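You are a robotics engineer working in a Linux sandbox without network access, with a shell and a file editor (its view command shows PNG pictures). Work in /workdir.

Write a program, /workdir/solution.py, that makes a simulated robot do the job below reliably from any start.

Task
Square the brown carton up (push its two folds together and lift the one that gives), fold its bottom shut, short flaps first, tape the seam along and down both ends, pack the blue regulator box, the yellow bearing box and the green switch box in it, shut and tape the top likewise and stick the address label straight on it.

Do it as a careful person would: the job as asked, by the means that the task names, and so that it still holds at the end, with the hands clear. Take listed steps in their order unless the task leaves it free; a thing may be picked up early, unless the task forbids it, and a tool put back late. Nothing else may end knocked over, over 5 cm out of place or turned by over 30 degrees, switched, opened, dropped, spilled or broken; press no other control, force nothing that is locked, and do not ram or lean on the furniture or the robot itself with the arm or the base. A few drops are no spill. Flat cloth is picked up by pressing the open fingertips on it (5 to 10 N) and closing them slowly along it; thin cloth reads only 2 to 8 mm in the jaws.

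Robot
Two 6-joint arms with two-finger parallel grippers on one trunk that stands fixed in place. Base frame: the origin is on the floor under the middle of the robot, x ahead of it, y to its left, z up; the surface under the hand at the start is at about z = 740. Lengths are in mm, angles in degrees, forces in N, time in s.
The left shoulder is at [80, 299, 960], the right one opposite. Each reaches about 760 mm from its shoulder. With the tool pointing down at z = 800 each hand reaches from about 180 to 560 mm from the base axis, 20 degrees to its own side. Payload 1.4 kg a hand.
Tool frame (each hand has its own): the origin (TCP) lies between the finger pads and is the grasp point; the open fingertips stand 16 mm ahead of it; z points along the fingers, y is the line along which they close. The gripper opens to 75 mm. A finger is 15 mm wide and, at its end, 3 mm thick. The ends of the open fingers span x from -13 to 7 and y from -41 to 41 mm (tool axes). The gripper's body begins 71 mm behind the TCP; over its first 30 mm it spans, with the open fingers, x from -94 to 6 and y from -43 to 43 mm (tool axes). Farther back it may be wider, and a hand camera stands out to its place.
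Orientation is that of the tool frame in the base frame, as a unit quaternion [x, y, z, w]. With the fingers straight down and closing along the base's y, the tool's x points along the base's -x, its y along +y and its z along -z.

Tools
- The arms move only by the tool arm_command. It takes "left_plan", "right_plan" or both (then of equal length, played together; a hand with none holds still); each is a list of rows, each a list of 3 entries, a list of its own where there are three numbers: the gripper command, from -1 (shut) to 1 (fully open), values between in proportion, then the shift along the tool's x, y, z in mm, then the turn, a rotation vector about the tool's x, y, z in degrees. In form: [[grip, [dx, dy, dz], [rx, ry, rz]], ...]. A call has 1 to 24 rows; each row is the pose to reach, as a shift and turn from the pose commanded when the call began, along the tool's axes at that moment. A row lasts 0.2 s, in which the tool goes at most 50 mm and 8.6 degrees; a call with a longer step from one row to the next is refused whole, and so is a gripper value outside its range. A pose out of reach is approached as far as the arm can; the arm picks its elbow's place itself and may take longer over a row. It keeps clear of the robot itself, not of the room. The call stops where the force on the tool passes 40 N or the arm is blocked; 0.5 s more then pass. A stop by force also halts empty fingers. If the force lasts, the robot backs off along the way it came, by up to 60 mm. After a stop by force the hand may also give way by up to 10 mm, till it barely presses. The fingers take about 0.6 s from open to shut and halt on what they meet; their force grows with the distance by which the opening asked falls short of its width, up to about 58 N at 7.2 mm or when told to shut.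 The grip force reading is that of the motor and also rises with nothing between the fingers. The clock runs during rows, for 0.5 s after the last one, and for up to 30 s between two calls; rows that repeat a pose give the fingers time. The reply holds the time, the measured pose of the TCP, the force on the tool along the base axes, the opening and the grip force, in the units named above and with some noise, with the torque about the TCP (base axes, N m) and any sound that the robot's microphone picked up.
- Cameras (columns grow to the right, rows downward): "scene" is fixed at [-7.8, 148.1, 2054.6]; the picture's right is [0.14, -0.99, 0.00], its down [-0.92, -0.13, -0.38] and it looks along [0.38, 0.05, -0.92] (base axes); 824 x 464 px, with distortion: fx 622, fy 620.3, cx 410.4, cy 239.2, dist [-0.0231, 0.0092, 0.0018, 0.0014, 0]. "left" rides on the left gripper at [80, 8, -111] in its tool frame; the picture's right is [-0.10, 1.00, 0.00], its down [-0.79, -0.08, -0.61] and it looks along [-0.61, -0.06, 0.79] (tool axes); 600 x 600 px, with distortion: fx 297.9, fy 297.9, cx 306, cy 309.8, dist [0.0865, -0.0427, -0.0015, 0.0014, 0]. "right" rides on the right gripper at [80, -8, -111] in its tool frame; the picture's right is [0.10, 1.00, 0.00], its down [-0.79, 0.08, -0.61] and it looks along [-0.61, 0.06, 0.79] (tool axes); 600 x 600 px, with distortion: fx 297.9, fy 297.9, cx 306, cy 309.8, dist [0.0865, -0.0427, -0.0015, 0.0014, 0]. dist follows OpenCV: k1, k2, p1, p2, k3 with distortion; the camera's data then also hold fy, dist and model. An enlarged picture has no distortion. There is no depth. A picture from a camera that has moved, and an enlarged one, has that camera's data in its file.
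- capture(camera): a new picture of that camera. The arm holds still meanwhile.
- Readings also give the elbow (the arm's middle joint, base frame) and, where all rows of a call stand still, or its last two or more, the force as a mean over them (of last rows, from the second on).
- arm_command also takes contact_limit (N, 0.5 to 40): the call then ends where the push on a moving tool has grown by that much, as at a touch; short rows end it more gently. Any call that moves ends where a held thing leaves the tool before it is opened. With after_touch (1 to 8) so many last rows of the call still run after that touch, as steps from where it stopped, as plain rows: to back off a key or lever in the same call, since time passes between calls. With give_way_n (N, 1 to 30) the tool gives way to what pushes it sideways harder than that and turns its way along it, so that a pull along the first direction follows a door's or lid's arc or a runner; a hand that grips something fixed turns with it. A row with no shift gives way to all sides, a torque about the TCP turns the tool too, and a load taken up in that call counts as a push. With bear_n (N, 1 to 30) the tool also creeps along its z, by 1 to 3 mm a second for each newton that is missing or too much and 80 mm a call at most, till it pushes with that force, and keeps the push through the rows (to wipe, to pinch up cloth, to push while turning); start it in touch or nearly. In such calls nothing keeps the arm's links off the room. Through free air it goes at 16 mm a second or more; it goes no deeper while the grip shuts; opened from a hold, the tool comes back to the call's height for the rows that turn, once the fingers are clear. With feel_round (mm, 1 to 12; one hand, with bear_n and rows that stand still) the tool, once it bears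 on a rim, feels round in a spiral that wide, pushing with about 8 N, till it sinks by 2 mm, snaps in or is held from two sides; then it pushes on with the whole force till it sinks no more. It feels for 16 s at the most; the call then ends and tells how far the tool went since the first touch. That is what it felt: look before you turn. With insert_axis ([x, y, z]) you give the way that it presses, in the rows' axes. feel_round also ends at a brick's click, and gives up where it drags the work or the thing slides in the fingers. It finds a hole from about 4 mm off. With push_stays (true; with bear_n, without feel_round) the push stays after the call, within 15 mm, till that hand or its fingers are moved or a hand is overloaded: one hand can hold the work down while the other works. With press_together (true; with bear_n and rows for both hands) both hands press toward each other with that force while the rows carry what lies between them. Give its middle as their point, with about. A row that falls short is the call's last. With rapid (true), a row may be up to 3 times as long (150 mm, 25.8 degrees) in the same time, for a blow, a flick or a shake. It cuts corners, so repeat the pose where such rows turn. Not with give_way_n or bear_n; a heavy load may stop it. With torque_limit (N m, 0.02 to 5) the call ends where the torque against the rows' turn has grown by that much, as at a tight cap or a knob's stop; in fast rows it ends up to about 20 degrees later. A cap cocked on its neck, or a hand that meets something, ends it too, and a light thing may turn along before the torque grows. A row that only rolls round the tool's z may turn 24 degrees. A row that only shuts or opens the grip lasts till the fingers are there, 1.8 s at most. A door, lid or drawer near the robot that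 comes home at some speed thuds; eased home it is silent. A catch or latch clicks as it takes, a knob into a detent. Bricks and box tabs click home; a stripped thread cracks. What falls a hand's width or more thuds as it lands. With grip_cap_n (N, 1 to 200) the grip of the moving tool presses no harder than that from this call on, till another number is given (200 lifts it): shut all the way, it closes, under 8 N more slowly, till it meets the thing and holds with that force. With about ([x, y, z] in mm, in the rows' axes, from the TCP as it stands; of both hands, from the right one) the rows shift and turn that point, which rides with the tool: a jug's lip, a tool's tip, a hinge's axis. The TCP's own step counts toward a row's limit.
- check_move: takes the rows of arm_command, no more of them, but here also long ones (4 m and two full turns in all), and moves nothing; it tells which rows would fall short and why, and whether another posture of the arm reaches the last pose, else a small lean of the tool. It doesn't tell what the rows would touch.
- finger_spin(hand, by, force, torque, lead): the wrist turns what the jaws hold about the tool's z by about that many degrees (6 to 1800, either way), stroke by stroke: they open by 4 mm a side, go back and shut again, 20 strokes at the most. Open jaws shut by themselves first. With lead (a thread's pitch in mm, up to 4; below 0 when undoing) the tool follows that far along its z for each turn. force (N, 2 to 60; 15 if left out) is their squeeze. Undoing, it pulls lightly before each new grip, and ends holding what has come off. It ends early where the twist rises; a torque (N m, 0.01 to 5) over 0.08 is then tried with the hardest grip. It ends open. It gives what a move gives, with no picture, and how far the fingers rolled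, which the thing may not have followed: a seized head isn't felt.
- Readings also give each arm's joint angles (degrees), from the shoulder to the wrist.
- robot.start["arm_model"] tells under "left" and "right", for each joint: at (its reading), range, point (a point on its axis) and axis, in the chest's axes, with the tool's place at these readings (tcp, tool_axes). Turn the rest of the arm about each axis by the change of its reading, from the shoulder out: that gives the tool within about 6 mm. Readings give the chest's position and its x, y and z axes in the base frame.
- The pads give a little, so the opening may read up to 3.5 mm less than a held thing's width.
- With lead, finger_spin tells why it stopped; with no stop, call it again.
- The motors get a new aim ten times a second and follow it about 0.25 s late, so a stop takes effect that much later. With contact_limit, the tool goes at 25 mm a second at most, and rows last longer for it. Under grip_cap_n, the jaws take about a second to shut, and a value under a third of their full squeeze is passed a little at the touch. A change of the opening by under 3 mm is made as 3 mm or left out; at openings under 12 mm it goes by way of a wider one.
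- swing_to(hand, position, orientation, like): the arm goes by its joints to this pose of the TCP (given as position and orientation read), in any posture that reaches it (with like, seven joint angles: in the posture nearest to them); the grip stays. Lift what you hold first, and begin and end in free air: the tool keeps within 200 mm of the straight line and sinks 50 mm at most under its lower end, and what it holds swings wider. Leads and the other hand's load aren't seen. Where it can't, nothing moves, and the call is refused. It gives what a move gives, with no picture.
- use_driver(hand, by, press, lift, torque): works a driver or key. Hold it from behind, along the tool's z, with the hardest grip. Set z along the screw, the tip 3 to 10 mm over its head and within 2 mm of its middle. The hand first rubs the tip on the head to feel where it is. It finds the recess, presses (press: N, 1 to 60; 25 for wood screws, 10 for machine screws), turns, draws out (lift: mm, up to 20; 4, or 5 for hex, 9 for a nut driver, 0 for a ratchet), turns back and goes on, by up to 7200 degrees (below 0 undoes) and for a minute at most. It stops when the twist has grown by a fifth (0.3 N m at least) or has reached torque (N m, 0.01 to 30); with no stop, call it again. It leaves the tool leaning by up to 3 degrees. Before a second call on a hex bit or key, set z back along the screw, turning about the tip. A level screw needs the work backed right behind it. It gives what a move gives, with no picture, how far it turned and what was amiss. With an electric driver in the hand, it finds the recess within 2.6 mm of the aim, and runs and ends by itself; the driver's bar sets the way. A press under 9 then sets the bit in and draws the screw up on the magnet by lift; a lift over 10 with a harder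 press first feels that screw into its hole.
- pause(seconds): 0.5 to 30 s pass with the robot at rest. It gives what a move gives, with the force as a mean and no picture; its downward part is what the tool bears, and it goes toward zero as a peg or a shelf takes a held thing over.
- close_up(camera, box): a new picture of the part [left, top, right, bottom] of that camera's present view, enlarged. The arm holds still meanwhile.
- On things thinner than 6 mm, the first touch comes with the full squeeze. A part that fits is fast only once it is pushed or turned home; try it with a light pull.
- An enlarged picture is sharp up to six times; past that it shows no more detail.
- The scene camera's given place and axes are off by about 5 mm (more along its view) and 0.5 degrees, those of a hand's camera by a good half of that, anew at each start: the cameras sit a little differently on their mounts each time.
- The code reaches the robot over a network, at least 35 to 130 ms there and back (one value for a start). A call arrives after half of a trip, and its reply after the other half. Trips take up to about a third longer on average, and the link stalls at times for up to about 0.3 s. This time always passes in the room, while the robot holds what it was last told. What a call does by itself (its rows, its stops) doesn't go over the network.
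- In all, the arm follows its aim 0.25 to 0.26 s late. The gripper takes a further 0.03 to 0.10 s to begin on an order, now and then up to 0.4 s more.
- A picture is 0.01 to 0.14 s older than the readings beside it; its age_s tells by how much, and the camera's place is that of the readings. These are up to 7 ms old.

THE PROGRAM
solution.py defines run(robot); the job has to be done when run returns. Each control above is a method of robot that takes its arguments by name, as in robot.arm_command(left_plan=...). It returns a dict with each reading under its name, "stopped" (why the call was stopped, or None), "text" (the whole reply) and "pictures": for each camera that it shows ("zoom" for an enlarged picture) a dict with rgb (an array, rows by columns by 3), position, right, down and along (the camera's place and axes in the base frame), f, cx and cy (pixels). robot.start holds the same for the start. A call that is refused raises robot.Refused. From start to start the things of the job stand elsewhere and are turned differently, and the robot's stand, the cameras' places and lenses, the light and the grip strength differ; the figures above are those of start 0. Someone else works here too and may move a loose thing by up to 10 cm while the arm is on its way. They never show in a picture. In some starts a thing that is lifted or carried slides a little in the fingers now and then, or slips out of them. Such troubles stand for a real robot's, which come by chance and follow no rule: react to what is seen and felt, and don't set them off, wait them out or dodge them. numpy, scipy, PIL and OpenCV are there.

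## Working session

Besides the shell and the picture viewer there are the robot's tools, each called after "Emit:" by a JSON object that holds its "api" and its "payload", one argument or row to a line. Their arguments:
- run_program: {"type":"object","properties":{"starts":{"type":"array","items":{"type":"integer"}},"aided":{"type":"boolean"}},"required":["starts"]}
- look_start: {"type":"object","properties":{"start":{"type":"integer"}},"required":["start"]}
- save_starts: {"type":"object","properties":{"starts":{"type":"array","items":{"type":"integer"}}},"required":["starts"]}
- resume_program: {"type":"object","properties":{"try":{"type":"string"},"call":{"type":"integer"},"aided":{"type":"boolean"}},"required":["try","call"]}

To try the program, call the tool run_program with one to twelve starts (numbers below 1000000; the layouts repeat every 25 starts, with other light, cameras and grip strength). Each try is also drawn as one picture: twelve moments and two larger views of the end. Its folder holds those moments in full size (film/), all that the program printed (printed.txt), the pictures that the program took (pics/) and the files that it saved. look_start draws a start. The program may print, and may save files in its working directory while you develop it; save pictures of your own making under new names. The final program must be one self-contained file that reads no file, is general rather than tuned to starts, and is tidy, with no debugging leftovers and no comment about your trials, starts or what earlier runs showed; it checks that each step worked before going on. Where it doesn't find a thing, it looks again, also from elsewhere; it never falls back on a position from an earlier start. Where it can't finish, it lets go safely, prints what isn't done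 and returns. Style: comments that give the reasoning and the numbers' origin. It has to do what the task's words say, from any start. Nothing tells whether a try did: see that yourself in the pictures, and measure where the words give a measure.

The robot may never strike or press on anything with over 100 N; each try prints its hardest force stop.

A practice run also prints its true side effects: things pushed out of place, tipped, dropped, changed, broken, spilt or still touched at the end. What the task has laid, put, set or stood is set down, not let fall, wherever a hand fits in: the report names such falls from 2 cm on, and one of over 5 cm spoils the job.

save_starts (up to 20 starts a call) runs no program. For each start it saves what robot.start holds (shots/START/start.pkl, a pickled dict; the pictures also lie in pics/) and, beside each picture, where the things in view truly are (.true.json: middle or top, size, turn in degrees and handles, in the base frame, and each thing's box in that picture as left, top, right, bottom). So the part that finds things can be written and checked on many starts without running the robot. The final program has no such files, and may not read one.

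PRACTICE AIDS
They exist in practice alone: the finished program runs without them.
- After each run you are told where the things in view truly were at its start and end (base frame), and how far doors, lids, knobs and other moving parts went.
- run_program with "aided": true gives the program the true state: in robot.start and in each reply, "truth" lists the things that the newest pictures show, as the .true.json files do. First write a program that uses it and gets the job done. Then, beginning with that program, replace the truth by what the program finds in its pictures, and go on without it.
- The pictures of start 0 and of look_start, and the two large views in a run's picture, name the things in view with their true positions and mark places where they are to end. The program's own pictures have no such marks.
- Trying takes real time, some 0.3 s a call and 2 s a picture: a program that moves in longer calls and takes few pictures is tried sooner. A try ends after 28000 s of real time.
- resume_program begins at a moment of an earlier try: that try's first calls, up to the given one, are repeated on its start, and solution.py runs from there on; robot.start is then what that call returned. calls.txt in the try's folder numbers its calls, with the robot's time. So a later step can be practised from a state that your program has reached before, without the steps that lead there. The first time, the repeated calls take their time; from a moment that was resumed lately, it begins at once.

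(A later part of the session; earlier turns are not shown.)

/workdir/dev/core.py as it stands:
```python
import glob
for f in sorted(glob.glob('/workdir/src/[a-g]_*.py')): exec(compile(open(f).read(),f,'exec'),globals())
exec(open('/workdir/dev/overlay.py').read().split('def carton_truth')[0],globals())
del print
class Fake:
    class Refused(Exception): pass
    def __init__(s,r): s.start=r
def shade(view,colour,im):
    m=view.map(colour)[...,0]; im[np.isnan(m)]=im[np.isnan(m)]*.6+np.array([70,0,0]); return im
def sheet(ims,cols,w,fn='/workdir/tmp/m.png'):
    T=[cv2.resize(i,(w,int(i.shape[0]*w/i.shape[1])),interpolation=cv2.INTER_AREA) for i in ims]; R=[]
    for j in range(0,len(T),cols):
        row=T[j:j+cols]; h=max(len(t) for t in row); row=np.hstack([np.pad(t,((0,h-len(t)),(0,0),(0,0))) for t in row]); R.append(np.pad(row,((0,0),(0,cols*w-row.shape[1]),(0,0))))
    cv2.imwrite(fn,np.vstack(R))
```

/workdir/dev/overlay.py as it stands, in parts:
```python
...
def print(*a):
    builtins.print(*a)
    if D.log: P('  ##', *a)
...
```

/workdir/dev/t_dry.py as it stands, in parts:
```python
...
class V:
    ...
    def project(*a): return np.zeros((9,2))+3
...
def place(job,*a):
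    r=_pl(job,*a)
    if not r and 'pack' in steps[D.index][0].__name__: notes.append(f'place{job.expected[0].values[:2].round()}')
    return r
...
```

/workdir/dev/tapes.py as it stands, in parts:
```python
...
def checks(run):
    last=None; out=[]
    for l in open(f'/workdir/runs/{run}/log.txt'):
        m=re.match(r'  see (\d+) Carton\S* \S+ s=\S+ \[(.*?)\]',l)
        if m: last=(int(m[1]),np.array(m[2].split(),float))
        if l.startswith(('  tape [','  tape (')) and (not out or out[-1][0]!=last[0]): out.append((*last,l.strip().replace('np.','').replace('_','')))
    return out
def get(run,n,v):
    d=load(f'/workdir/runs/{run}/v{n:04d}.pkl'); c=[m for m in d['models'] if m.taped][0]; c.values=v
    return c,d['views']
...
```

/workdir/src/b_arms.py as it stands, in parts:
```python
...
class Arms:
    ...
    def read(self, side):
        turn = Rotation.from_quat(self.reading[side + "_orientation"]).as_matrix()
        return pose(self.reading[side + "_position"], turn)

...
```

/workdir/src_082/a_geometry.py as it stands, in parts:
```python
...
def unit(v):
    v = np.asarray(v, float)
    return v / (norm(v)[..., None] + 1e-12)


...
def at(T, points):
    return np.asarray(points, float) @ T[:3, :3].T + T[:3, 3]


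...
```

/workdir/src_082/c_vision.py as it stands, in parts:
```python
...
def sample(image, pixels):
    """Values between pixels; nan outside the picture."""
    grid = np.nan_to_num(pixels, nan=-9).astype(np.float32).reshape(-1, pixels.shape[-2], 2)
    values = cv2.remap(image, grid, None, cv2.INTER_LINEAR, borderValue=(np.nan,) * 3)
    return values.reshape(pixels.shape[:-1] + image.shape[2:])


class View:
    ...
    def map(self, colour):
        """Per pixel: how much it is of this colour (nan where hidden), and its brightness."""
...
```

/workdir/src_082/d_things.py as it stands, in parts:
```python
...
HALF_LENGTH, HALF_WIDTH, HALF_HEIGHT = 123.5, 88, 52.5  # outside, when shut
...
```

```bash
cd /workdir && cat dev/overlay.py && cat dev/tapes.py && ls -d */ && ls runs 2>/dev/null | tail -30
```

```text
# ======================================================================= DEV OVERLAY
import pickle, glob, os, re, time, traceback, builtins
np.set_printoptions(precision=1, suppress=True, linewidth=200)
class D: n=0; log=None; T={}; cur=set(); index=0; job=None; marks={}; depth=0; t=0; stop=None; start=None
def P(*a): builtins.print(*a, file=D.log)
def print(*a):
    builtins.print(*a)
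    if D.log: P('  ##', *a)
def freeze(o):
    if type(o).__name__ in ('Job','Arms','Calibration','View','Box','Gun','Label','FlatCarton','Carton'):
        if id(o) in freeze.seen: return ('ref', id(o))
        freeze.seen.add(id(o))
        d={k:v for k,v in o.__dict__.items() if k not in ('robot','maps')}
        if 'rgb' in d: d['rgb']=cv2.imencode('.png',d['rgb'],[cv2.IMWRITE_PNG_COMPRESSION,1])[1].tobytes()
        if 'reading' in d: d['reading']={k:v for k,v in d['reading'].items() if k!='pictures'}
        return ('obj', id(o), type(o).__name__, {k:freeze(v) for k,v in d.items()})
    if isinstance(o,dict): return ('dict',{k:freeze(v) for k,v in o.items()})
    if isinstance(o,(list,tuple)): return (type(o).__name__,[freeze(v) for v in o])
    return ('raw',o)
def thaw(f,seen):
    if f[0]=='ref': return seen[f[1]]
    if f[0]=='obj':
        o=seen[f[1]]=object.__new__(globals()[f[2]]); o.__dict__.update({k:thaw(v,seen) for k,v in f[3].items()})
        if f[2]=='Calibration' and len(o.values)==30:
            c=Calibration(); c.made=bool(o.values.any()); c.values=np.r_[o.values,0,0,0]; c.certainty[:30,:30]=o.certainty; c.grey=o.grey; o.__dict__=c.__dict__
        if f[2]=='View': o.__dict__.setdefault('hidden',o.__dict__.get('behind_arms')); o.maps={}; o.rgb=cv2.imdecode(np.frombuffer(o.rgb,np.uint8),1)
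        return o
    if f[0]=='dict': return {k:thaw(v,seen) for k,v in f[1].items()}
    if f[0] in('list','tuple'): return getattr(builtins,f[0])(thaw(v,seen) for v in f[1])
    return f[1]
def dump(o,fn): freeze.seen=set(); pickle.dump(freeze(o),open(fn,'wb'))
def load(fn): return thaw(pickle.load(open(fn,'rb')),{})
def draw(view,model,values,col=(0,0,255),im=None):
    im=view.rgb[...,::-1].copy() if im is None else im
    f=model.faces(values); a,b,sh=edge_points(f,5); on,_=outline(f,a,b,sh,view.place()[:3,3],view.focal[0]); c=f.reshape(-1,3)
    if on.any():
      for p in view.project((c[a]*(1-sh)+c[b]*sh)[on]):
        if np.isfinite(p).all(): cv2.circle(im,tuple(np.round(p*4).astype(int)),5,col,-1,cv2.LINE_AA,2)
    return im
def strip(ims,h=400): return np.hstack([cv2.resize(i,(int(i.shape[1]*h/i.shape[0]),h),interpolation=cv2.INTER_AREA) for i in ims])
def carton_truth():
    c={k.replace('brown carton ',''):v for k,v in D.T.items() if k in D.cur and 'carton' in k}; out=''
    if 'brown carton' in c and 'back wall' in c:
        a,b=np.array(c['brown carton']['centre']),np.array(c['back wall']['centre']); out+=f"mid{(a+b)/2} "
    elif 'left wall' in c and 'right wall' in c:
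        a,b=np.array(c['left wall']['centre']),np.array(c['right wall']['centre']); out+=f"mid{(a+b)/2} "
    if 'brown carton' in c: t=c['brown carton']; out+=f"front{t['centre']} tilt{t['tilt']} yaw{t['yaw']:.0f} "
    if 'inside' in c: t=c['inside']; out+=f"in{t['top']} {(t['yaw']+180)%180-90:.0f} "
    return out+' '.join(f"{''.join(w[0] for w in k.split())}={t['now']:.0f}" for k,t in sorted(c.items(),key=lambda kt:kt[0].split()[::-1]) if 'now' in t and (abs(t['now'])>1.5))
def truth_of(name):
    if name=='carton': return carton_truth()
    k={'label':'address label','tape gun':'red tape gun'}.get(name,name); t=D.T.get(k)
    return f"{t['centre']} yaw{t['yaw']:.0f} tilt{t['tilt']}{'' if k in D.cur else ' (old)'}" if t else ''
_call=Arms.call
def call(self,name,**kw):
    try: r=_call(self,name,**kw)
    except Setback: D.n+=1; raise
    D.n+=1; D.t=r.get('t',D.t)
    if name in('arm_command','swing_to'): D.cur=set()
    for t in r.get('truth') or []: D.T[t['name']]=t; name in('capture','close_up') and D.cur.add(t['name'])
    extra=[l for l in r['text'].split('\n') if l.strip() and not re.match(r'(left|right)_|t:|chest|stops so far|(left|right) joints allow',l)]
    if extra and name in('arm_command','swing_to'): P('     !!',D.n,' / '.join(extra)[:300])
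    return r
Arms.call=call
_play=Arms.play
def play(self,rows,**kw):
    import sys
    f=sys._getframe(1)
    while f.f_code.co_name in('move','travel','settle','fingers','rest','lift'): f=f.f_back
    try: _play(self,rows,**kw)
    finally:
        P(f'    {D.n} {f.f_code.co_name}:{f.f_lineno}',' | '.join(f"{k[0]} tip{at(self.where(k),FINGERTIP).round()} e{(self.read(k)[:3,3]-rows[k][-1][:3,3]).round()} r{turn_of(self.read(k)[:3,:3]@rows[k][-1][:3,:3].T).round()} F{np.round(self.reading[k+'_ft_force'])} o{self.opening(k)}" for k in rows).replace('. ',' ').replace('.]',']'))
        if D.job and isinstance((D.job.held['right'] or [0])[0],Gun) and f.f_code.co_name=='run_gun': P('         roller',f.f_locals['roller']()); (abs(f.f_locals['roller']()[2]+20)<5 and f.f_locals['roller']()[1]<-100 and 'height' not in f.f_locals or abs(f.f_locals['roller']()[1]-100)<12) and spy_gun(self,f.f_locals['S'])
Arms.play=play
def spy_gun(arms,S):
    keep=arms.reading; r=arms.call('capture',camera='scene'); arms.reading=keep; T={t['name']:t for t in r.get('truth') or []}
    if 'red tape gun' in T and ('brown carton inside' in D.T):
        g,c=T['red tape gun'],T.get('brown carton inside') or D.T['brown carton inside']; K=spot(*c['top'][:2],(c['yaw']+180)%180-90,S[2,3])
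        P('         roller GUN true',at(inverse(K),np.array(g['centre'])),'yaw',round(g['yaw']-90-yaw_of(K)),'read',at(inverse(S),(arms.where("right") @ inverse(TAPING_GRASP))[:3,3]),'' if 'brown carton inside' in T else 'old')
_command=Arms.command
def command(self,side,T):
    m=margin(side,T)
    if m<-1: P('     margin',side,round(m),T[:3,3],joints_for(side,T))
    return _command(self,side,T)
Arms.command=command
_locate=locate
def locate(models,views,radius,turn):
    t=time.process_time()
    dump(dict(models=list(models),views=views,radius=radius,turn=turn,truth={k:D.T[k] for k in D.cur}),f'v{D.n:04d}.pkl')
    s,v,m=_locate(models,views,radius,turn)
    P(f'  see {D.n} {type(m).__name__}{"(lying)" if getattr(m,"lying",0) else ""}#{list(models).index(m)} {"".join(w.camera[0] for w in views)} s={s:.2f} {v} ({time.process_time()-t:.1f}s) TRUE {truth_of(m.name)}')
    cv2.imwrite(f'v{D.n:04d}.jpg',strip([draw(w,m,v) for w in views]))
    return s,v,m
_fit=fit
def fit(model,guess,views,*a,**k):
    if k.get('calibrate'): dump(dict(model=model,views=views),f'cal{D.n:04d}.pkl')
    s,v=_fit(model,guess,views,*a,**k)
    if k.get('calibrate'):
        c=views[0].calibration.values; P(f'  calibrated s={s:.2f} {v}',c[:6],c[6:18],c[18:30],c[30:]*100)
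    return s,v
_table_edge=table_edge
def table_edge(v):
    r=_table_edge(v); P('  edge',r[:2,3],yaw_of(r)); return r
_tape_seen=tape_seen
def tape_seen(job):
    r=_tape_seen(job); P('  tape',r); return r
_box_grasp=box_grasp
def box_grasp(job,box,place):
    g,t=_box_grasp(job,box,place); P('  grasp',box.name[0],box.values,'none' if g is None else f"t{t} c{np.degrees(np.arcsin(g[2,1])):.0f}",'fence',round(job.leftmost)); return g,t
_picture=Job.picture
def picture(self,camera):
    import sys
    v=_picture(self,camera); f=sys._getframe(1)
    if f.f_code.co_name=='pack':
        box=f.f_locals['box']; top=v.project(at(raised(box.frame,f.f_locals['floor']),face_points(box.local[:1]))); im=v.rgb[...,::-1].copy()
        [cv2.circle(im,tuple(p.astype(int)),2,(0,0,255),-1) for p in top if np.isfinite(p).all()]; cv2.imwrite(f'in{D.n:04d}.jpg',im)
        c=D.T.get('brown carton inside'); t=D.T.get(box.name)
        P('  packed board',np.nan_to_num(sample(v.map('board'),top)[:,0]).mean().round(2),'off',round(f.f_locals['off'],1),'TRUE',at(inverse(spot(*c['top'][:2],(c['yaw']+180)%180-90)),t['centre']) if c and t else '')
    return v
Job.picture=picture
def mark(job,name):
    job.arms.call('pause',seconds=.5); r=job.arms.reading
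    dump(dict(job=job,index=D.index,n=D.n,T=D.T),f'mark{D.n:04d}.pkl')
    D.marks[D.n]=(r['t'],np.r_[r['left_position'],r['right_position']]); pickle.dump(D.marks,open('marks.pkl','wb'))
    P(f'STEP {D.n} t={r["t"]:.0f} [{D.index}] {name}')
class Stop(Exception): pass
def do(self,step,*arguments):
    for k in range(7):
        if D.last!=(self.arms.moves,D.index) : mark(self,f"{step.__name__} {[a for a in arguments if isinstance(a,(int,float,str))] or ''} #{k}"); D.last=(self.arms.moves,D.index)
        try:
            if step(self,*arguments): return
        except Setback as setback:
            print(f"{step.__name__}: {setback}")
            if OPT.get('strict'): raise Stop
            self.recover()
    raise Unfinished(step.__name__)
Job.do=do; D.last=None
OPT={}
def run(robot):
    D.log=open('log.txt','w',buffering=1); D.start=int(re.search(r'start(\d+)',os.getcwd()).group(1)) if re.search(r'start(\d+)',os.getcwd()) else -1
    if robot.start['t']==0: job=Job(robot); first=0
    else:
        r=robot.start; key=np.r_[r['left_position'],r['right_position']]
        c=[(f,n) for f in sorted(glob.glob('/workdir/runs/*/marks.pkl')) for n,(t,p) in pickle.load(open(f,'rb')).items() if abs(t-r['t'])<.3 and norm(p-key)<2]
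        f,n=c[-1]; st=load(f.replace('marks.pkl',f'mark{n:04d}.pkl')); job=st['job']; job.arms.robot=robot; job.arms.reading=r; first=st['index']; D.n=st['n']; D.T=st['T']; P('resumed',f,n)
        first=OPT.get('first',first)
    D.job=job; steps=[s for part in plan(job).values() for s in part]
    try:
        for D.index in range(first,len(steps)):
            if D.index>=OPT.get('until',99): mark(job,'END'); return
            job.do(*steps[D.index])
        job.arms.rest(); P('ALL DONE',D.t); job.views(job.carton)
    except Stop: P('STOPPED'); job.views(job.carton); cv2.imwrite('stop.jpg',strip([w.rgb[...,::-1] for w in job.seen]))
    except (Unfinished,Setback) as e: print('UNFINISHED',e); job.recover()
    except Exception: P(traceback.format_exc()); raise
# tapes.py RUN... : rectified right wall / top / left wall at each tape check
import sys,re
exec(open('/workdir/dev/core.py').read())
def checks(run):
    last=None; out=[]
    for l in open(f'/workdir/runs/{run}/log.txt'):
        m=re.match(r'  see (\d+) Carton\S* \S+ s=\S+ \[(.*?)\]',l)
        if m: last=(int(m[1]),np.array(m[2].split(),float))
        if l.startswith(('  tape [','  tape (')) and (not out or out[-1][0]!=last[0]): out.append((*last,l.strip().replace('np.','').replace('_','')))
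    return out
def get(run,n,v):
    d=load(f'/workdir/runs/{run}/v{n:04d}.pkl'); c=[m for m in d['models'] if m.taped][0]; c.values=v
    return c,d['views']
if __name__=='__main__':
  ims=[]
  for run in sys.argv[1:]:
    run,_,sel=run.partition(':'); C=checks(run)
    for k,(n,v,res) in enumerate(C):
        if sel and str(k) not in sel.split(','): continue
        c,views=get(run,n,v); S=c.frame; W={w.camera:w for w in views}
        def rect(w,P):
            if w is None: return np.zeros(P.shape[:2]+(3,),np.uint8)
            return np.nan_to_num(sample(w.rgb.astype(np.float32),w.project(at(S,P))))[...,::-1].astype(np.uint8)
        a,d=np.meshgrid(np.arange(-60,60.),np.arange(-10,100.))
        wall=lambda s: np.dstack([a,0*a+s*HALF_LENGTH,-d])
        u,x=np.meshgrid(np.arange(135,-135.,-1),np.arange(55,-55.,-1)); top=np.dstack([x,u,0*u])
        im=np.hstack([rect(W.get('right'),wall(-1)),rect(W.get('left'),wall(1))]+[rect(W.get(k),top) for k in('scene','right','left')])
        cv2.putText(im,f'{run[-2:]} {n} {res[5:]}',(245,12),0,.45,(255,255,255),1); ims.append(im)
  cv2.imwrite('/workdir/tmp/m.png',np.vstack(ims)); print(len(ims))
__pycache__/
dev/
pics/
runs/
shots/
src/
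src_077/
src_079/
src_081/
src_082/
start0/
tmp/
080_start34
080_start47
081_start25
081_start26
081_start28
081_start30
081_start31
081_start32
081_start33
081_start35
081_start37
081_start39
081_start46
081_start48
082_start52
082_start54
082_start59
082_start61
082_start63
082_start65
082_start66
082_start67
082_start69
082_start70
082_start72
082_start74
083_start16
083_start30
083_start34
083_start69
```

```bash
cd /workdir && for r in 082_start70 082_start72; do echo == $r; grep -n "run_gun\|roller\|heard\|  tape" runs/$r/log.txt | awk '/run_gun/{p=1} p' | sed -n 1,75p | cut -c1-150; done
```

```text
== 082_start70
178:    287 run_gun:1723 r tip[ 518 -285 1116] e[  2  -4 -41] r[ 1  8 -1] F[ 2 -2 -4] o22.0
179:         roller [   8.4 -179.9   22.7]
180:    288 run_gun:1726 r tip[ 511 -268 1038] e[ -5  -2 -34] r[ 1  7 -0] F[-0 -0 -1] o22.0
181:         roller [   7.8 -162.7  -56.3]
182:    289 run_gun:1727 r tip[ 505 -239 1030] e[  8 -26 -32] r[-5  4 -6] F[ 4 -4 -3] o21.8
183:         roller [   6.8 -130.8  -62.8]
184:     !! 290 heard: rip
185:    290 run_gun:1729 r tip[ 502 -238 1071] e[ 14 -38 -42] r[-7  4 -9] F[ 2 -7 -8] o21.8
186:         roller [   1.9 -128.6  -21.7]
187:    292 run_gun:1737 r tip[ 503 -239 1077] e[ 11 -30 -45] r[-6  5 -7] F[ 3 -4 -7] o21.8
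188:         roller [   3.  -129.9  -15.7]
189:     !! 293 heard: rip
190:    293 run_gun:1737 r tip[ 503 -238 1084] e[  8 -24 -46] r[-5  6 -6] F[ 1 -4 -7] o21.8
191:         roller [   3.5 -130.6   -8.9]
192:    294 run_gun:1737 r tip[ 504 -239 1092] e[  7 -19 -46] r[-4  6 -4] F[-1 -1 -7] o21.8
193:         roller [   5.4 -131.5   -1.3]
194:    295 run_gun:1737 r tip[ 503 -235 1103] e[  3 -10 -43] r[-1  7 -2] F[-2 -2 -8] o21.8
195:         roller [   6.4 -124.6   11.1]
196:     !! 296 heard: rip, rip, rip
197:    296 run_gun:1740 r tip[ 465 -107 1120] e[ 2 -4 17] r[ 3 -3 -1] F[-1 -2 -0] o21.8
198:         roller [  6.4 -47.1  13.1]
199:    297 run_gun:1745 l tip[400  25 972] e[-0 -1 -6] r[1 1 0] F[ 2 -1 -0] o56.5
200:         roller [  6.4 -46.6  13.5]
201:    298 run_gun:1746 l tip[ 289  251 1030] e[ 2 -0  1] r[0 0 0] F[ 1 -1  2] o56.5
202:         roller [  6.4 -46.4  13.5]
203:     !! 299 heard: rip, rip, rip
204:    299 run_gun:1747 r tip[ 426   32 1122] e[ 2 -4 20] r[ 3 -2 -1] F[ 0 -2  0] o21.8
205:         roller [ 7.1 96.1 15.2]
206:     !! 301 heard: rip, snap
207:    301 run_gun:1749 r tip[ 414   71 1097] e[ 0  1 18] r[ 3 -1  0] F[-0  0  4] o21.8
208:         roller [  2.2 138.3 -10. ]
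209:    302 run_gun:1751 r tip[ 460  -76 1181] e[  3   4 -40] r[-4  6 -0] F[ 2  2 -4] o21.8
210:         roller [11.5  1.4 75.8]
211:     !! 303 heard: rip, snap
219:  tape (np.True_, np.True_, np.False_)
220:  tape (np.True_, np.True_, np.False_)
269:    384 run_gun:1723 r tip[ 526 -279 1115] e[  2  -4 -42] r[ 1  8 -1] F[ 4 -1 -4] o21.8
270:         roller [   7.8 -179.7   20.6]
271:    385 run_gun:1726 r tip[ 519 -263 1038] e[ -4  -1 -34] r[ 1  8 -0] F[-0 -0 -2] o21.8
272:         roller [   7.6 -162.9  -56.5]
273:    386 run_gun:1727 r tip[ 512 -235 1031] e[ 10 -27 -30] r[-5  3 -6] F[ 4 -4 -4] o21.8
274:         roller [   7.6 -130.8  -61.6]
275:     !! 387 heard: rip
276:    387 run_gun:1729 r tip[ 509 -234 1070] e[ 16 -39 -40] r[-7  3 -9] F[ 3 -6 -9] o21.8
277:         roller [   2.1 -128.6  -22.2]
278:    389 run_gun:1737 r tip[ 510 -234 1078] e[ 12 -30 -42] r[-6  4 -7] F[ 4 -5 -6] o21.8
279:         roller [   3.4 -129.9  -14.6]
280:    390 run_gun:1737 r tip[ 510 -234 1083] e[ 10 -25 -45] r[-4  5 -5] F[ 2 -3 -7] o21.8
281:         roller [   3.8 -130.7   -9.5]
282:    391 run_gun:1737 r tip[ 511 -235 1092] e[  8 -19 -45] r[-4  6 -4] F[ 2 -4 -8] o21.8
283:         roller [   4.8 -131.7   -1.6]
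284:    392 run_gun:1737 r tip[ 512 -234 1100] e[  6 -13 -46] r[-2  7 -3] F[-1 -2 -6] o21.8
285:         roller [   7.2 -130.9    6.3]
286:    393 run_gun:1740 r tip[ 467 -105 1122] e[ 2 -4 19] r[ 2 -3 -1] F[-2 -2 -2] o21.8
287:         roller [  6.3 -47.1  14.6]
288:    394 run_gun:1745 l tip[399  25 973] e[ 1 -2 -4] r[1 0 0] F[ 2 -2 -0] o56.0
289:         roller [  6.2 -46.9  14.9]
290:    395 run_gun:1746 l tip[ 289  251 1030] e[ 2 -0  1] r[ 1 -0  0] F[ 2 -0  3] o56.0
291:         roller [  5.9 -46.7  14.9]
292:     !! 396 heard: snap
293:    396 run_gun:1747 r tip[ 424   34 1124] e[ 3 -4 22] r[ 4 -2 -1] F[-1 -2 -1] o21.8
294:         roller [ 8.1 97.4 17. ]
295:    398 run_gun:1749 r tip[ 410   72 1096] e[ 1  0 17] r[ 3 -1  0] F[-0 -2  3] o21.8
296:         roller [  2.7 137.4 -11.1]
297:    399 run_gun:1751 r tip[ 462  -74 1180] e[  4   4 -41] r[-4  6 -0] F[ 2  3 -1] o21.8
298:         roller [12.2  0.5 75.4]
299:     !! 400 heard: rip, snap
307:  tape (np.True_, np.True_, np.True_)
308:  tape (np.True_, np.True_, np.True_)
513:    689 run_gun:1723 r tip[ 516 -282 1032] e[ -2  -2 -41] r[ 1  8 -1] F[ 3 -1 -4] o21.8
514:         roller [   9.2 -178.6   21.5]
515:    690 run_gun:1726 r tip[ 511 -266  953] e[ -7  -0 -33] r[ 0  7 -0] F[-0 -1 -0] o21.8
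516:         roller [  10.1 -162.9  -57.9]
517:     !! 691 heard: rip
518:    691 run_gun:1727 r tip[ 503 -239  946] e[  5 -27 -31] r[-5  4 -6] F[ 2 -3 -2] o21.8
== 082_start72
161:    257 run_gun:1723 r tip[ 519 -275 1117] e[ -3  -3 -43] r[ 0  8 -1] F[ 5 -1 -1] o21.8
162:         roller [   8.8 -179.3   22.5]
163:    258 run_gun:1726 r tip[ 516 -258 1038] e[ -7  -1 -36] r[-0  8 -0] F[-0 -1 -1] o21.8
164:         roller [   9.8 -162.1  -56.6]
165:    259 run_gun:1727 r tip[ 510 -231 1031] e[  3 -29 -40] r[-7  5 -6] F[ 2 -5 -4] o21.8
166:         roller [   7.2 -133.6  -62.6]
167:     !! 260 heard: rip
168:    260 run_gun:1729 r tip[ 507 -231 1069] e[  7 -39 -52] r[-9  6 -8] F[  2  -6 -10] o21.8
169:         roller [   0.8 -131.9  -23.8]
170:    262 run_gun:1737 r tip[ 508 -231 1075] e[  4 -31 -54] r[-7  7 -6] F[ 1 -5 -7] o21.8
171:         roller [   1.8 -132.6  -17.8]
172:     !! 263 heard: rip
173:    263 run_gun:1737 r tip[ 508 -232 1083] e[  2 -25 -53] r[-6  7 -5] F[ 0 -4 -9] o21.8
174:         roller [   2.7 -133.1   -9.9]
175:    264 run_gun:1737 r tip[ 510 -232 1091] e[  1 -19 -52] r[-5  8 -4] F[-0 -3 -8] o21.8
176:         roller [   4.9 -134.2   -2.6]
177:    265 run_gun:1737 r tip[ 509 -228 1105] e[ -1  -9 -45] r[-2  7 -2] F[-1 -0 -4] o21.8
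178:         roller [   8.9 -127.8   11.6]
179:     !! 266 heard: rip, rip, rip
180:    266 run_gun:1740 r tip[ 479  -95 1121] e[ 4 -2 18] r[ 3 -3 -1] F[-3 -3 -2] o21.8
181:         roller [  7.5 -46.3  13.6]
182:    267 run_gun:1745 l tip[426  41 974] e[ 1 -1 -4] r[0 0 0] F[ 8 -4  4] o56.6
183:         roller [  8.1 -45.8  13.8]
184:    268 run_gun:1746 l tip[ 290  251 1029] e[ 3 -0 -0] r[ 0 -0  1] F[ 2 -0  2] o56.6
185:         roller [  7.6 -45.6  13.8]
186:     !! 269 heard: rip, rip
187:    269 run_gun:1747 r tip[ 450   46 1122] e[ 3 -2 20] r[ 3 -2 -1] F[-1 -6 -1] o21.8
188:         roller [ 6.9 97.6 15.3]
189:     !! 271 heard: rip, snap
190:    271 run_gun:1749 r tip[ 438   88 1074] e[-2  3 -5] r[1 1 1] F[ 0  0 -0] o21.8
191:         roller [ -7.  133.5 -31.7]
192:    272 run_gun:1751 r tip[ 477  -62 1182] e[  1   4 -36] r[-4  5  0] F[ 3  3 -2] o21.8
193:         roller [13.2  4.8 77.4]
201:  tape (np.True_, np.True_, np.False_)
202:  tape (np.True_, np.True_, np.False_)
251:    354 run_gun:1723 r tip[ 537 -278 1116] e[ -2  -2 -41] r[ 0  8 -1] F[ 4 -1 -3] o21.8
252:         roller [   8.  -179.6   22.1]
253:    355 run_gun:1726 r tip[ 531 -263 1038] e[ -8  -1 -35] r[ 0  7 -0] F[-1 -1 -1] o21.8
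254:         roller [   9.4 -163.4  -57. ]
255:    356 run_gun:1727 r tip[ 525 -236 1031] e[  7 -29 -32] r[-6  3 -6] F[ 0 -4 -3] o21.8
256:         roller [   8.1 -134.5  -62.7]
257:     !! 357 heard: rip
258:    357 run_gun:1729 r tip[ 522 -236 1070] e[ 12 -38 -42] r[-8  3 -8] F[ 0 -6 -8] o21.8
259:         roller [   2.1 -132.6  -22.8]
260:     !! 359 heard: rip
261:    359 run_gun:1737 r tip[ 523 -237 1078] e[  8 -30 -43] r[-6  5 -6] F[ 5 -4 -4] o21.8
262:         roller [   3.9 -133.8  -14.5]
263:    360 run_gun:1737 r tip[ 524 -237 1083] e[  6 -25 -46] r[-5  6 -5] F[ 2 -3 -7] o21.8
264:         roller [   4.5 -133.9   -9.7]
265:    361 run_gun:1737 r tip[ 524 -237 1092] e[  4 -19 -45] r[-4  6 -4] F[-0 -3 -7] o21.8
266:         roller [   5.8 -134.8   -1.2]
267:    362 run_gun:1737 r tip[ 524 -235 1102] e[  1 -10 -44] r[-2  7 -2] F[ 1 -2 -6] o21.8
268:         roller [   7.5 -130.7    8.8]
269:     !! 363 heard: rip, rip
270:    363 run_gun:1740 r tip[ 480 -104 1121] e[ 3 -3 17] r[ 2 -3 -1] F[-4 -4 -1] o21.8
271:         roller [  6.5 -46.9  13.8]
272:    364 run_gun:1745 l tip[415  26 974] e[ 2 -2 -4] r[0 0 0] F[ 2 -3  0] o55.8
273:         roller [  6.9 -45.9  13.9]
274:    365 run_gun:1746 l tip[ 290  253 1030] e[3 2 1] r[ 0 -0  0] F[3 3 4] o55.8
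275:         roller [  7.1 -45.5  13.9]
276:     !! 366 heard: rip, rip, rip
277:    366 run_gun:1747 r tip[ 438   35 1122] e[ 3 -2 20] r[ 3 -2 -0] F[-1 -5 -0] o21.8
278:         roller [ 6.5 98.  15.4]
279:     !! 368 heard: snap
280:    368 run_gun:1749 r tip[ 425   74 1097] e[ 2  3 18] r[ 3 -1 -0] F[0 0 3] o21.8
281:         roller [  4.5 136.8  -9.6]
282:    369 run_gun:1751 r tip[ 475  -70 1183] e[  1   4 -38] r[-4  6  0] F[ 3  4 -1] o21.8
283:         roller [14.3  4.1 78.2]
291:  tape (np.True_, np.True_, np.True_)
292:  tape (np.True_, np.True_, np.True_)
519:    681 run_gun:1723 r tip[ 527 -280 1033] e[ -5  -2 -40] r[ 1  8 -1] F[ 4 -1 -5] o21.8
520:         roller [   9.5 -180.1   22.4]
521:    682 run_gun:1726 r tip[ 522 -263  954] e[ -9  -0 -32] r[ 0  7 -0] F[-1 -0 -1] o21.8
522:         roller [  10.8 -163.4  -56.8]
523:     !! 683 heard: rip
```

```bash
cd /workdir && python3 dev/tapes.py 082_start70 082_start67 && python3 -c "
import cv2; im=cv2.imread('tmp/m.png'); print(im.shape)"
```

```text
8
(880, 1050, 3)
```

View /workdir/tmp/m.png

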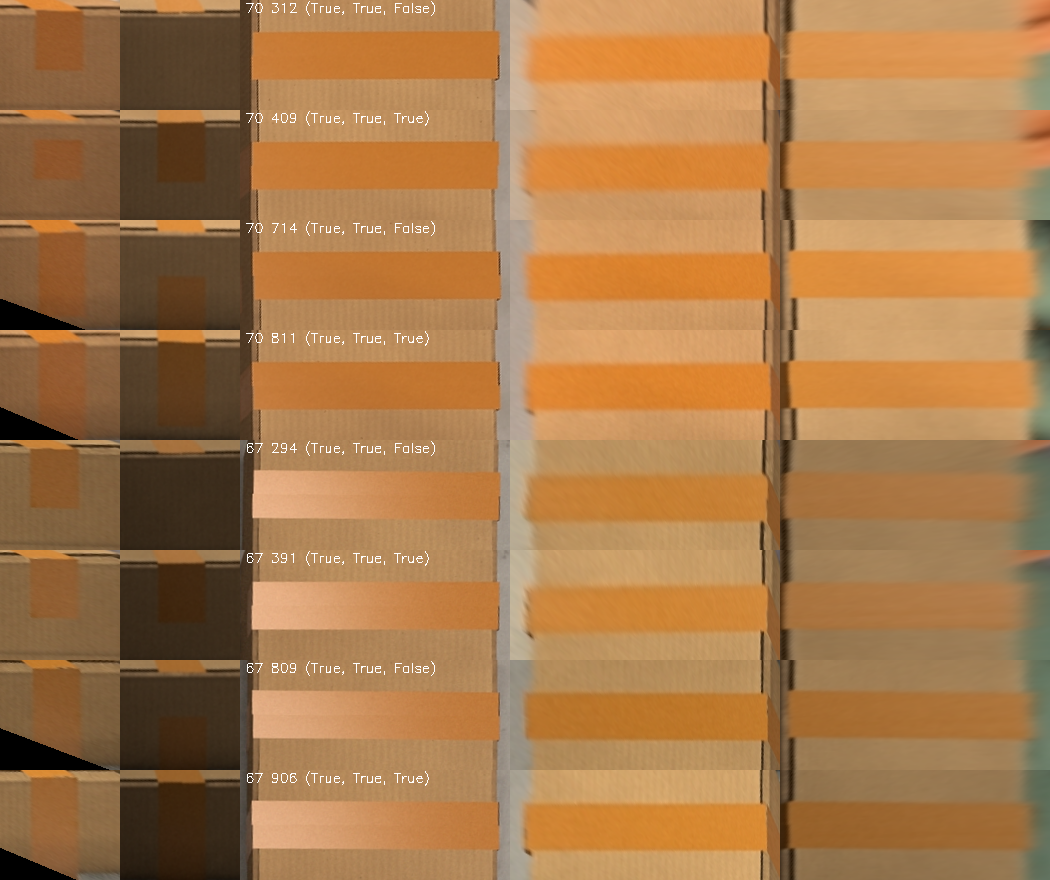

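```bash
cd /workdir && cat > tmp/tc.py <<'E'
import sys,glob,os
src=open('/workdir/dev/tapes.py').read().split("if __name__")[0]; exec(src)
np.set_printoptions(precision=2,suppress=True,linewidth=250)
def contrast(views,S,points,normal):
    rows = at(S, np.add(points, np.multiply.outer((-8, 8, -42, 42), X)[:, None]))
    c = np.zeros(len(points))
    for view in views:
        if unit(view.place()[:3, 3] - rows.mean((0, 1))) @ normal > 0.22:
            w = sample(view.map("warmth"), view.project(rows))[..., 0]
            c = np.fmax(c, w[:2].mean(0) - w[2:].mean(0))
    return c
for run in sys.argv[1:]:
    for n,v,res in checks(run):
        try: c,views=get(run,n,v)
        except Exception as e: print(run,n,'err',e); continue
        S=c.frame
        o=[]
        for s in(-1,1):
            k=contrast(views,S,[(0,s*HALF_LENGTH,-d) for d in range(0,52,3)],s*S[:3,1]); o.append(''.join('#' if x>.15 else '+' if x>.1 else '.' for x in k))
        k=contrast(views,S,[(0,a,0) for a in range(-120,121,5)],Z); o.append(''.join('#' if x>.15 else '+' if x>.1 else '.' for x in k))
        print(run[-8:],n,*o,''.join('T' if 'True' in x else 'F' for x in res.split(',')),flush=True)
E
ls runs | grep '^08[12]' | xargs -P 8 -n 3 python3 tmp/tc.py 2>&1 | sort; grep -n "HALF_LENGTH =\|HALF_LENGTH," src/d_things.py | head -3; nproc
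```

```text
_start25 297 ################## ##................ ################################################# TTF
_start25 394 ################## ################## ################################################# TTT
_start25 683 ################## #..............### ################################################# TTF
_start25 780 ################## ################## ################################################# TTT
_start26 316 ################## ##................ ################################################# TTF
_start26 413 ################## ################## ################################################# TTT
_start26 699 ################## ##.............+## ################################################# TTF
_start26 796 ################## ################## ################################################# TTT
_start28 311 ################## +................. ################################################# TTF
_start28 408 ################## +################# ################################################# TTT
_start28 729 ################## #..............### ################################################# TTF
_start28 826 ################## ################## ################################################# TTT
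_start30 311 ################## #................. ######......................................##### TFF
_start30 407 #................. ################## #####+......................................##### FFT
_start30 475 ################## +################# ################################################# TTT
_start30 803 ################## #..............### ################################################# TTF
_start30 900 ################## ################## ################################################# TTT
_start31 310 ################## ##+............... ################################################# TTF
_start31 406 ################## ################## ################################################# TTT
_start31 702 ################## ##..............## ################################################# TTF
_start31 798 ################## ################## ################################################# TTT
_start32 297 ################## +#................ ################################################# TTF
_start32 394 ################## ################## ################################################# TTT
_start32 730 ################## ++.............### ################################################# TTF
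_start32 827 ################## ################## ################################################# TTT
_start33 306 ################## +................. ################################################# TTF
_start33 410 ################## ################## ################################################# TTT
_start33 783 ################## #..............### ################################################# TTF
_start33 887 ################## ################## ################################################# TTT
_start35 297 ################## .#................ ################################################# TTF
_start35 393 ################## ################## ################################################# TTT
_start35 709 ################## #+.............### ################################################# TTF
_start35 805 ################## ################## ################################################# TTT
_start37 312 ################## +................. ################################################# TTF
_start37 409 ################## ################## ################################################# TTT
_start37 710 ################## ...............### ################################################# TTF
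_start37 807 ################## ################## ################################################# TTT
_start39 297 ################## .#................ ################################################# TTF
_start39 394 ################## .################# ################################################# TTT
_start39 661 ################## #+.............### ################################################# TTF
_start39 758 ################## ################## ################################################# TTT
_start46 296 ################## ##................ ################################################# TTF
_start46 393 ################## ################## ################################################# TTT
_start46 742 ################## #+.............### ################################################# TTF
_start46 839 ################## ################## ################################################# TTT
_start48 302 ################## .................. ################################################# TTF
_start48 399 ################## ################## ################################################# TTT
_start48 709 ################## #..............### ################################################# TTF
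_start48 806 ################## ################## ################################################# TTT
_start52 297 ################## ##................ ################################################# TTF
_start52 394 ################## ################## ################################################# TTT
_start52 710 ################## ##..............## ################################################# TTF
_start52 807 ################## ################## ################################################# TTT
_start54 311 ################## #+................ ################################################# TTF
_start59 312 ################## ##................ ################################################# TTF
_start59 409 ################## ################## ################################################# TTT
_start59 699 ################## #+.............### ################################################# TTF
_start59 796 ################## ################## ################################################# TTT
_start61 297 ################## ##................ ################################################# TTF
_start61 394 ################## ################## ################################################# TTT
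_start61 697 ################## ##.............### ################################################# TTF
_start61 793 ################## ################## ################################################# TTT
_start63 298 ################## ##................ ################################################# TTF
_start63 395 ################## ################## ################################################# TTT
_start63 671 ################## ##.............+## ################################################# TTF
_start63 768 ################## ################## ################################################# TTT
_start65 310 ################## ##................ ################################################# TTF
_start65 390 #................. ################## ################################################# FTT
_start65 438 ################## ################## ################################################# TTT
_start65 728 ################## ##.............+## ################################################# TTF
_start65 822 #+..............## ################## ################################################# FTT
_start65 869 ################## ################## ################################################# TTT
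_start66 308 ################## #................. ################################################# TTF
_start66 412 ################## ################## ################################################# TTT
_start66 716 ################## #..............### ################################################# TTF
_start66 819 ################## ################## ################################################# TTT
_start67 294 ################## #+................ ################################################# TTF
_start67 391 ################## ################## ################################################# TTT
_start67 809 ################## ##..............## ################################################# TTF
_start67 906 ################## ################## ################################################# TTT
_start69 297 ################## #++............... ################################################# TTF
_start69 394 ################## #+################ ################################################# TTT
_start69 695 ################## ##+.............+# ################################################# TTF
_start69 792 ################## ################## ################################################# TTT
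_start70 312 ################## ##+............... ################################################# TTF
_start70 409 #......########### ################## ################################################# TTT
_start70 714 ################## ##.............+## ################################################# TTF
_start70 811 ################## ################## ################################################# TTT
_start72 282 ################## #.+............... ################################################# TTF
_start72 379 ################## ################## ################################################# TTT
_start72 705 ################## #++...........+### ################################################# TTF
_start72 802 ################## ################## ################################################# TTT
_start74 295 ################## ##................ ################################################# TTF
_start74 392 ################## ################## ################################################# TTT
_start74 742 ################## #+.............+## ################################################# TTF
_start74 838 ################## ################## ################################################# TTT
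121:HALF_LENGTH, HALF_WIDTH, HALF_HEIGHT = 123.5, 88, 52.5  # outside, when shut
2
```

```bash
cd /workdir && grep -n "hold_shut\|run_gun\|roller\|heard\|  tape\|see .* Carton" runs/081_start30/log.txt | awk '/hold_shut/{p=1} p' | sed -n 1,48p | cut -c1-190; echo; for r in runs/08[12]_*; do echo -n "$r: "; grep -A1 "run_gun:.* r tip" $r/log.txt | grep "roller \[" | awk -F'[][]' '{split($2,a," "); if (a[2]>-60 && a[2]<-30 && p<-100) printf "%s ",a[3]; p=a[2]}'; echo; done
```

```text
160:    264 hold_shut:1690 l tip[ 405    7 1024] e[-2  0  2] r[-0 -0 -0] F[-2  2 -1] o74.9
161:  see 267 Carton#0 slr s=0.95 [422.8 -52.4  16.2  89.8  52.8  50.2  81.7  89.8] (0.9s) TRUE mid[436. -52. 876.] front[352.0, -75.0, 876.0] tilt90 yaw-74 in[436.0, -51.0, 921.0] 16 bbf=50
162:    268 hold_shut:1695 l tip[ 408    7 1003] e[0 0 6] r[-1 -0 -0] F[ 1 -0  3] o74.9
163:    269 hold_shut:1695 l tip[407   6 996] e[-0 -1  4] r[-0 -0 -0] F[ 3 -1  2] o74.9
164:    270 hold_shut:1698 l tip[408   8 976] e[0 1 3] r[-0 -0 -0] F[0 0 0] o74.9
165:    271 hold_shut:1698 l tip[409   8 961] e[ 6 -2 17] r[-2 -2  0] F[-2  2  4] o71.9
166:    272 hold_shut:1698 l tip[406   7 943] e[12 -7 30] r[-4 -4 -0] F[-3  3  6] o65.7
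167:    273 hold_shut:1698 l tip[405   7 928] e[ 21 -14  51] r[-6 -7  0] F[-3  3 13] o59.4
168:    274 hold_shut:1698 l tip[404   7 924] e[ 33 -21  81] r[ -9 -11   0] F[-3  4 24] o57.1
169:  see 276 Carton#0 sr s=0.95 [423.4 -51.6  16.1  89.6  90.   90.   90.   90. ] (0.6s) TRUE mid[435.5 -52.  876. ] front[352.0, -75.0, 876.0] tilt90 yaw-74 in[435.0, -51.0, 921.0] 16 bbf=
177:    286 run_gun:1720 r tip[ 520 -282 1116] e[  1  -3 -42] r[ 1  8 -1] F[ 3 -0 -4] o21.8
178:         roller [   8.3 -180.    22.1]
179:    287 run_gun:1723 r tip[ 514 -266 1037] e[ -5  -1 -36] r[ 0  7 -0] F[-1 -0 -1] o21.8
180:         roller [   9.1 -163.7  -57.4]
181:    288 run_gun:1724 r tip[ 507 -238 1030] e[  7 -27 -33] r[-5  4 -6] F[ 4 -4 -4] o21.8
182:         roller [   7.6 -131.4  -62.7]
183:     !! 289 heard: rip
184:    289 run_gun:1726 r tip[ 505 -237 1071] e[ 13 -39 -42] r[-7  4 -8] F[ 1 -6 -8] o21.8
185:         roller [   3.1 -129.6  -21.6]
186:         roller GUN true [   5.7 -215.9  101.5] yaw -10 read [   5.2 -210.1  105.2] 
187:     !! 291 heard: rip
188:    291 run_gun:1734 r tip[ 505 -238 1078] e[  9 -31 -45] r[-6  5 -7] F[ 3 -5 -6] o21.8
189:         roller [   3.5 -130.4  -14.6]
190:    292 run_gun:1734 r tip[ 506 -238 1085] e[  7 -25 -45] r[-5  6 -6] F[ 2 -4 -8] o21.8
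191:         roller [   5.2 -131.1   -7.7]
192:    293 run_gun:1734 r tip[ 506 -238 1091] e[  6 -20 -47] r[-4  7 -4] F[ 1 -3 -8] o21.8
193:         roller [   6.2 -131.8   -1.8]
194:    294 run_gun:1734 r tip[ 505 -233 1104] e[  2  -9 -43] r[-2  7 -2] F[ 2 -2 -5] o21.8
195:         roller [   7.5 -125.5   11.2]
196:     !! 295 heard: rip
197:    295 run_gun:1737 r tip[ 466 -106 1121] e[ 2 -3 17] r[ 3 -3 -1] F[-2 -1 -0] o21.8
198:         roller [  7.  -46.8  13.6]
199:    296 run_gun:1742 l tip[403  25 973] e[ 2 -2 -4] r[1 0 0] F[ 7 -5  3] o56.4
200:         roller [  6.9 -46.1  13.9]
201:    297 run_gun:1743 l tip[ 289  251 1030] e[ 2 -0  2] r[1 1 0] F[ 2 -1  3] o56.4
202:         roller [  7.2 -46.   13.9]
203:     !! 298 heard: snap
204:    298 run_gun:1744 r tip[ 427   34 1123] e[ 3 -2 20] r[ 4 -2 -1] F[-1 -4 -0] o21.8
205:         roller [ 8.7 98.1 15.6]
206:         roller GUN true [  6.9  60.4 158.5] yaw -146 read [  6.   61.3 161.3] 
207:     !! 300 heard: rip, snap
208:    300 run_gun:1746 r tip[ 414   72 1095] e[ 1  1 15] r[ 3 -1 -0] F[ 1 -0  3] o21.8
209:         roller [  2.5 136.8 -12. ]
210:    301 run_gun:1748 r tip[ 461  -74 1181] e[  3   4 -38] r[-4  6  0] F[4 4 0] o21.8
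211:         roller [12.3  2.7 76.7]
212:     !! 302 heard: rip, snap
219:  see 311 Carton#0 slr s=0.90 [421.  -65.4  18.   89.4  89.8  89.9  90.   90. ] (1.3s) TRUE mid[433.  -65.5 876. ] front[350.0, -91.0, 876.0] tilt90 yaw-72 in[433.0, -64.0, 921.0] 18 bbf
220:  tape (np.True_, np.False_, np.False_)

runs/081_start25: 12.2 11.3 12.9 11.9 
runs/081_start26: 13.1 13.5 13.5 15.4 
runs/081_start28: 13.1 12.6 11.4 12.4 
runs/081_start30: 13.6 12.1 11.7 12.7 
runs/081_start31: 11.5 10.6 9.7 9.8 
runs/081_start32: 16. 13.7 13.7 13.4 
runs/081_start33: 11.8 11.7 12.5 11.7 
runs/081_start35: 10.2 10. 11.9 9.1 
runs/081_start37: 13.7 13.1 13.1 14.3 
runs/081_start39: 11. 12.6 13.1 12.6 
runs/081_start46: 13.3 13.5 12.6 13.3 
runs/081_start48: 13.5 13.3 12.6 13.1 
runs/082_start52: 11.3 12.2 12.4 12.2 
runs/082_start54: 14.3 
runs/082_start59: 14.3 13.9 17. 14.4 
runs/082_start61: 11.9 12.1 12.5 12.6 
runs/082_start63: 11.4 11.3 11.9 11.2 
runs/082_start65: 10.7 9.5 11.3 9.6 
runs/082_start66: 12.5 12.2 11.1 10.8 
runs/082_start67: 12.2 13.5 16.3 12.3 12.9 
runs/082_start69: 15. 14.9 16.3 14.7 
runs/082_start70: 13.1 14.6 13.5 16. 
runs/082_start72: 13.6 13.8 12. 12. 
runs/082_start74: 11.9 11.1 10.3 11. 
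```

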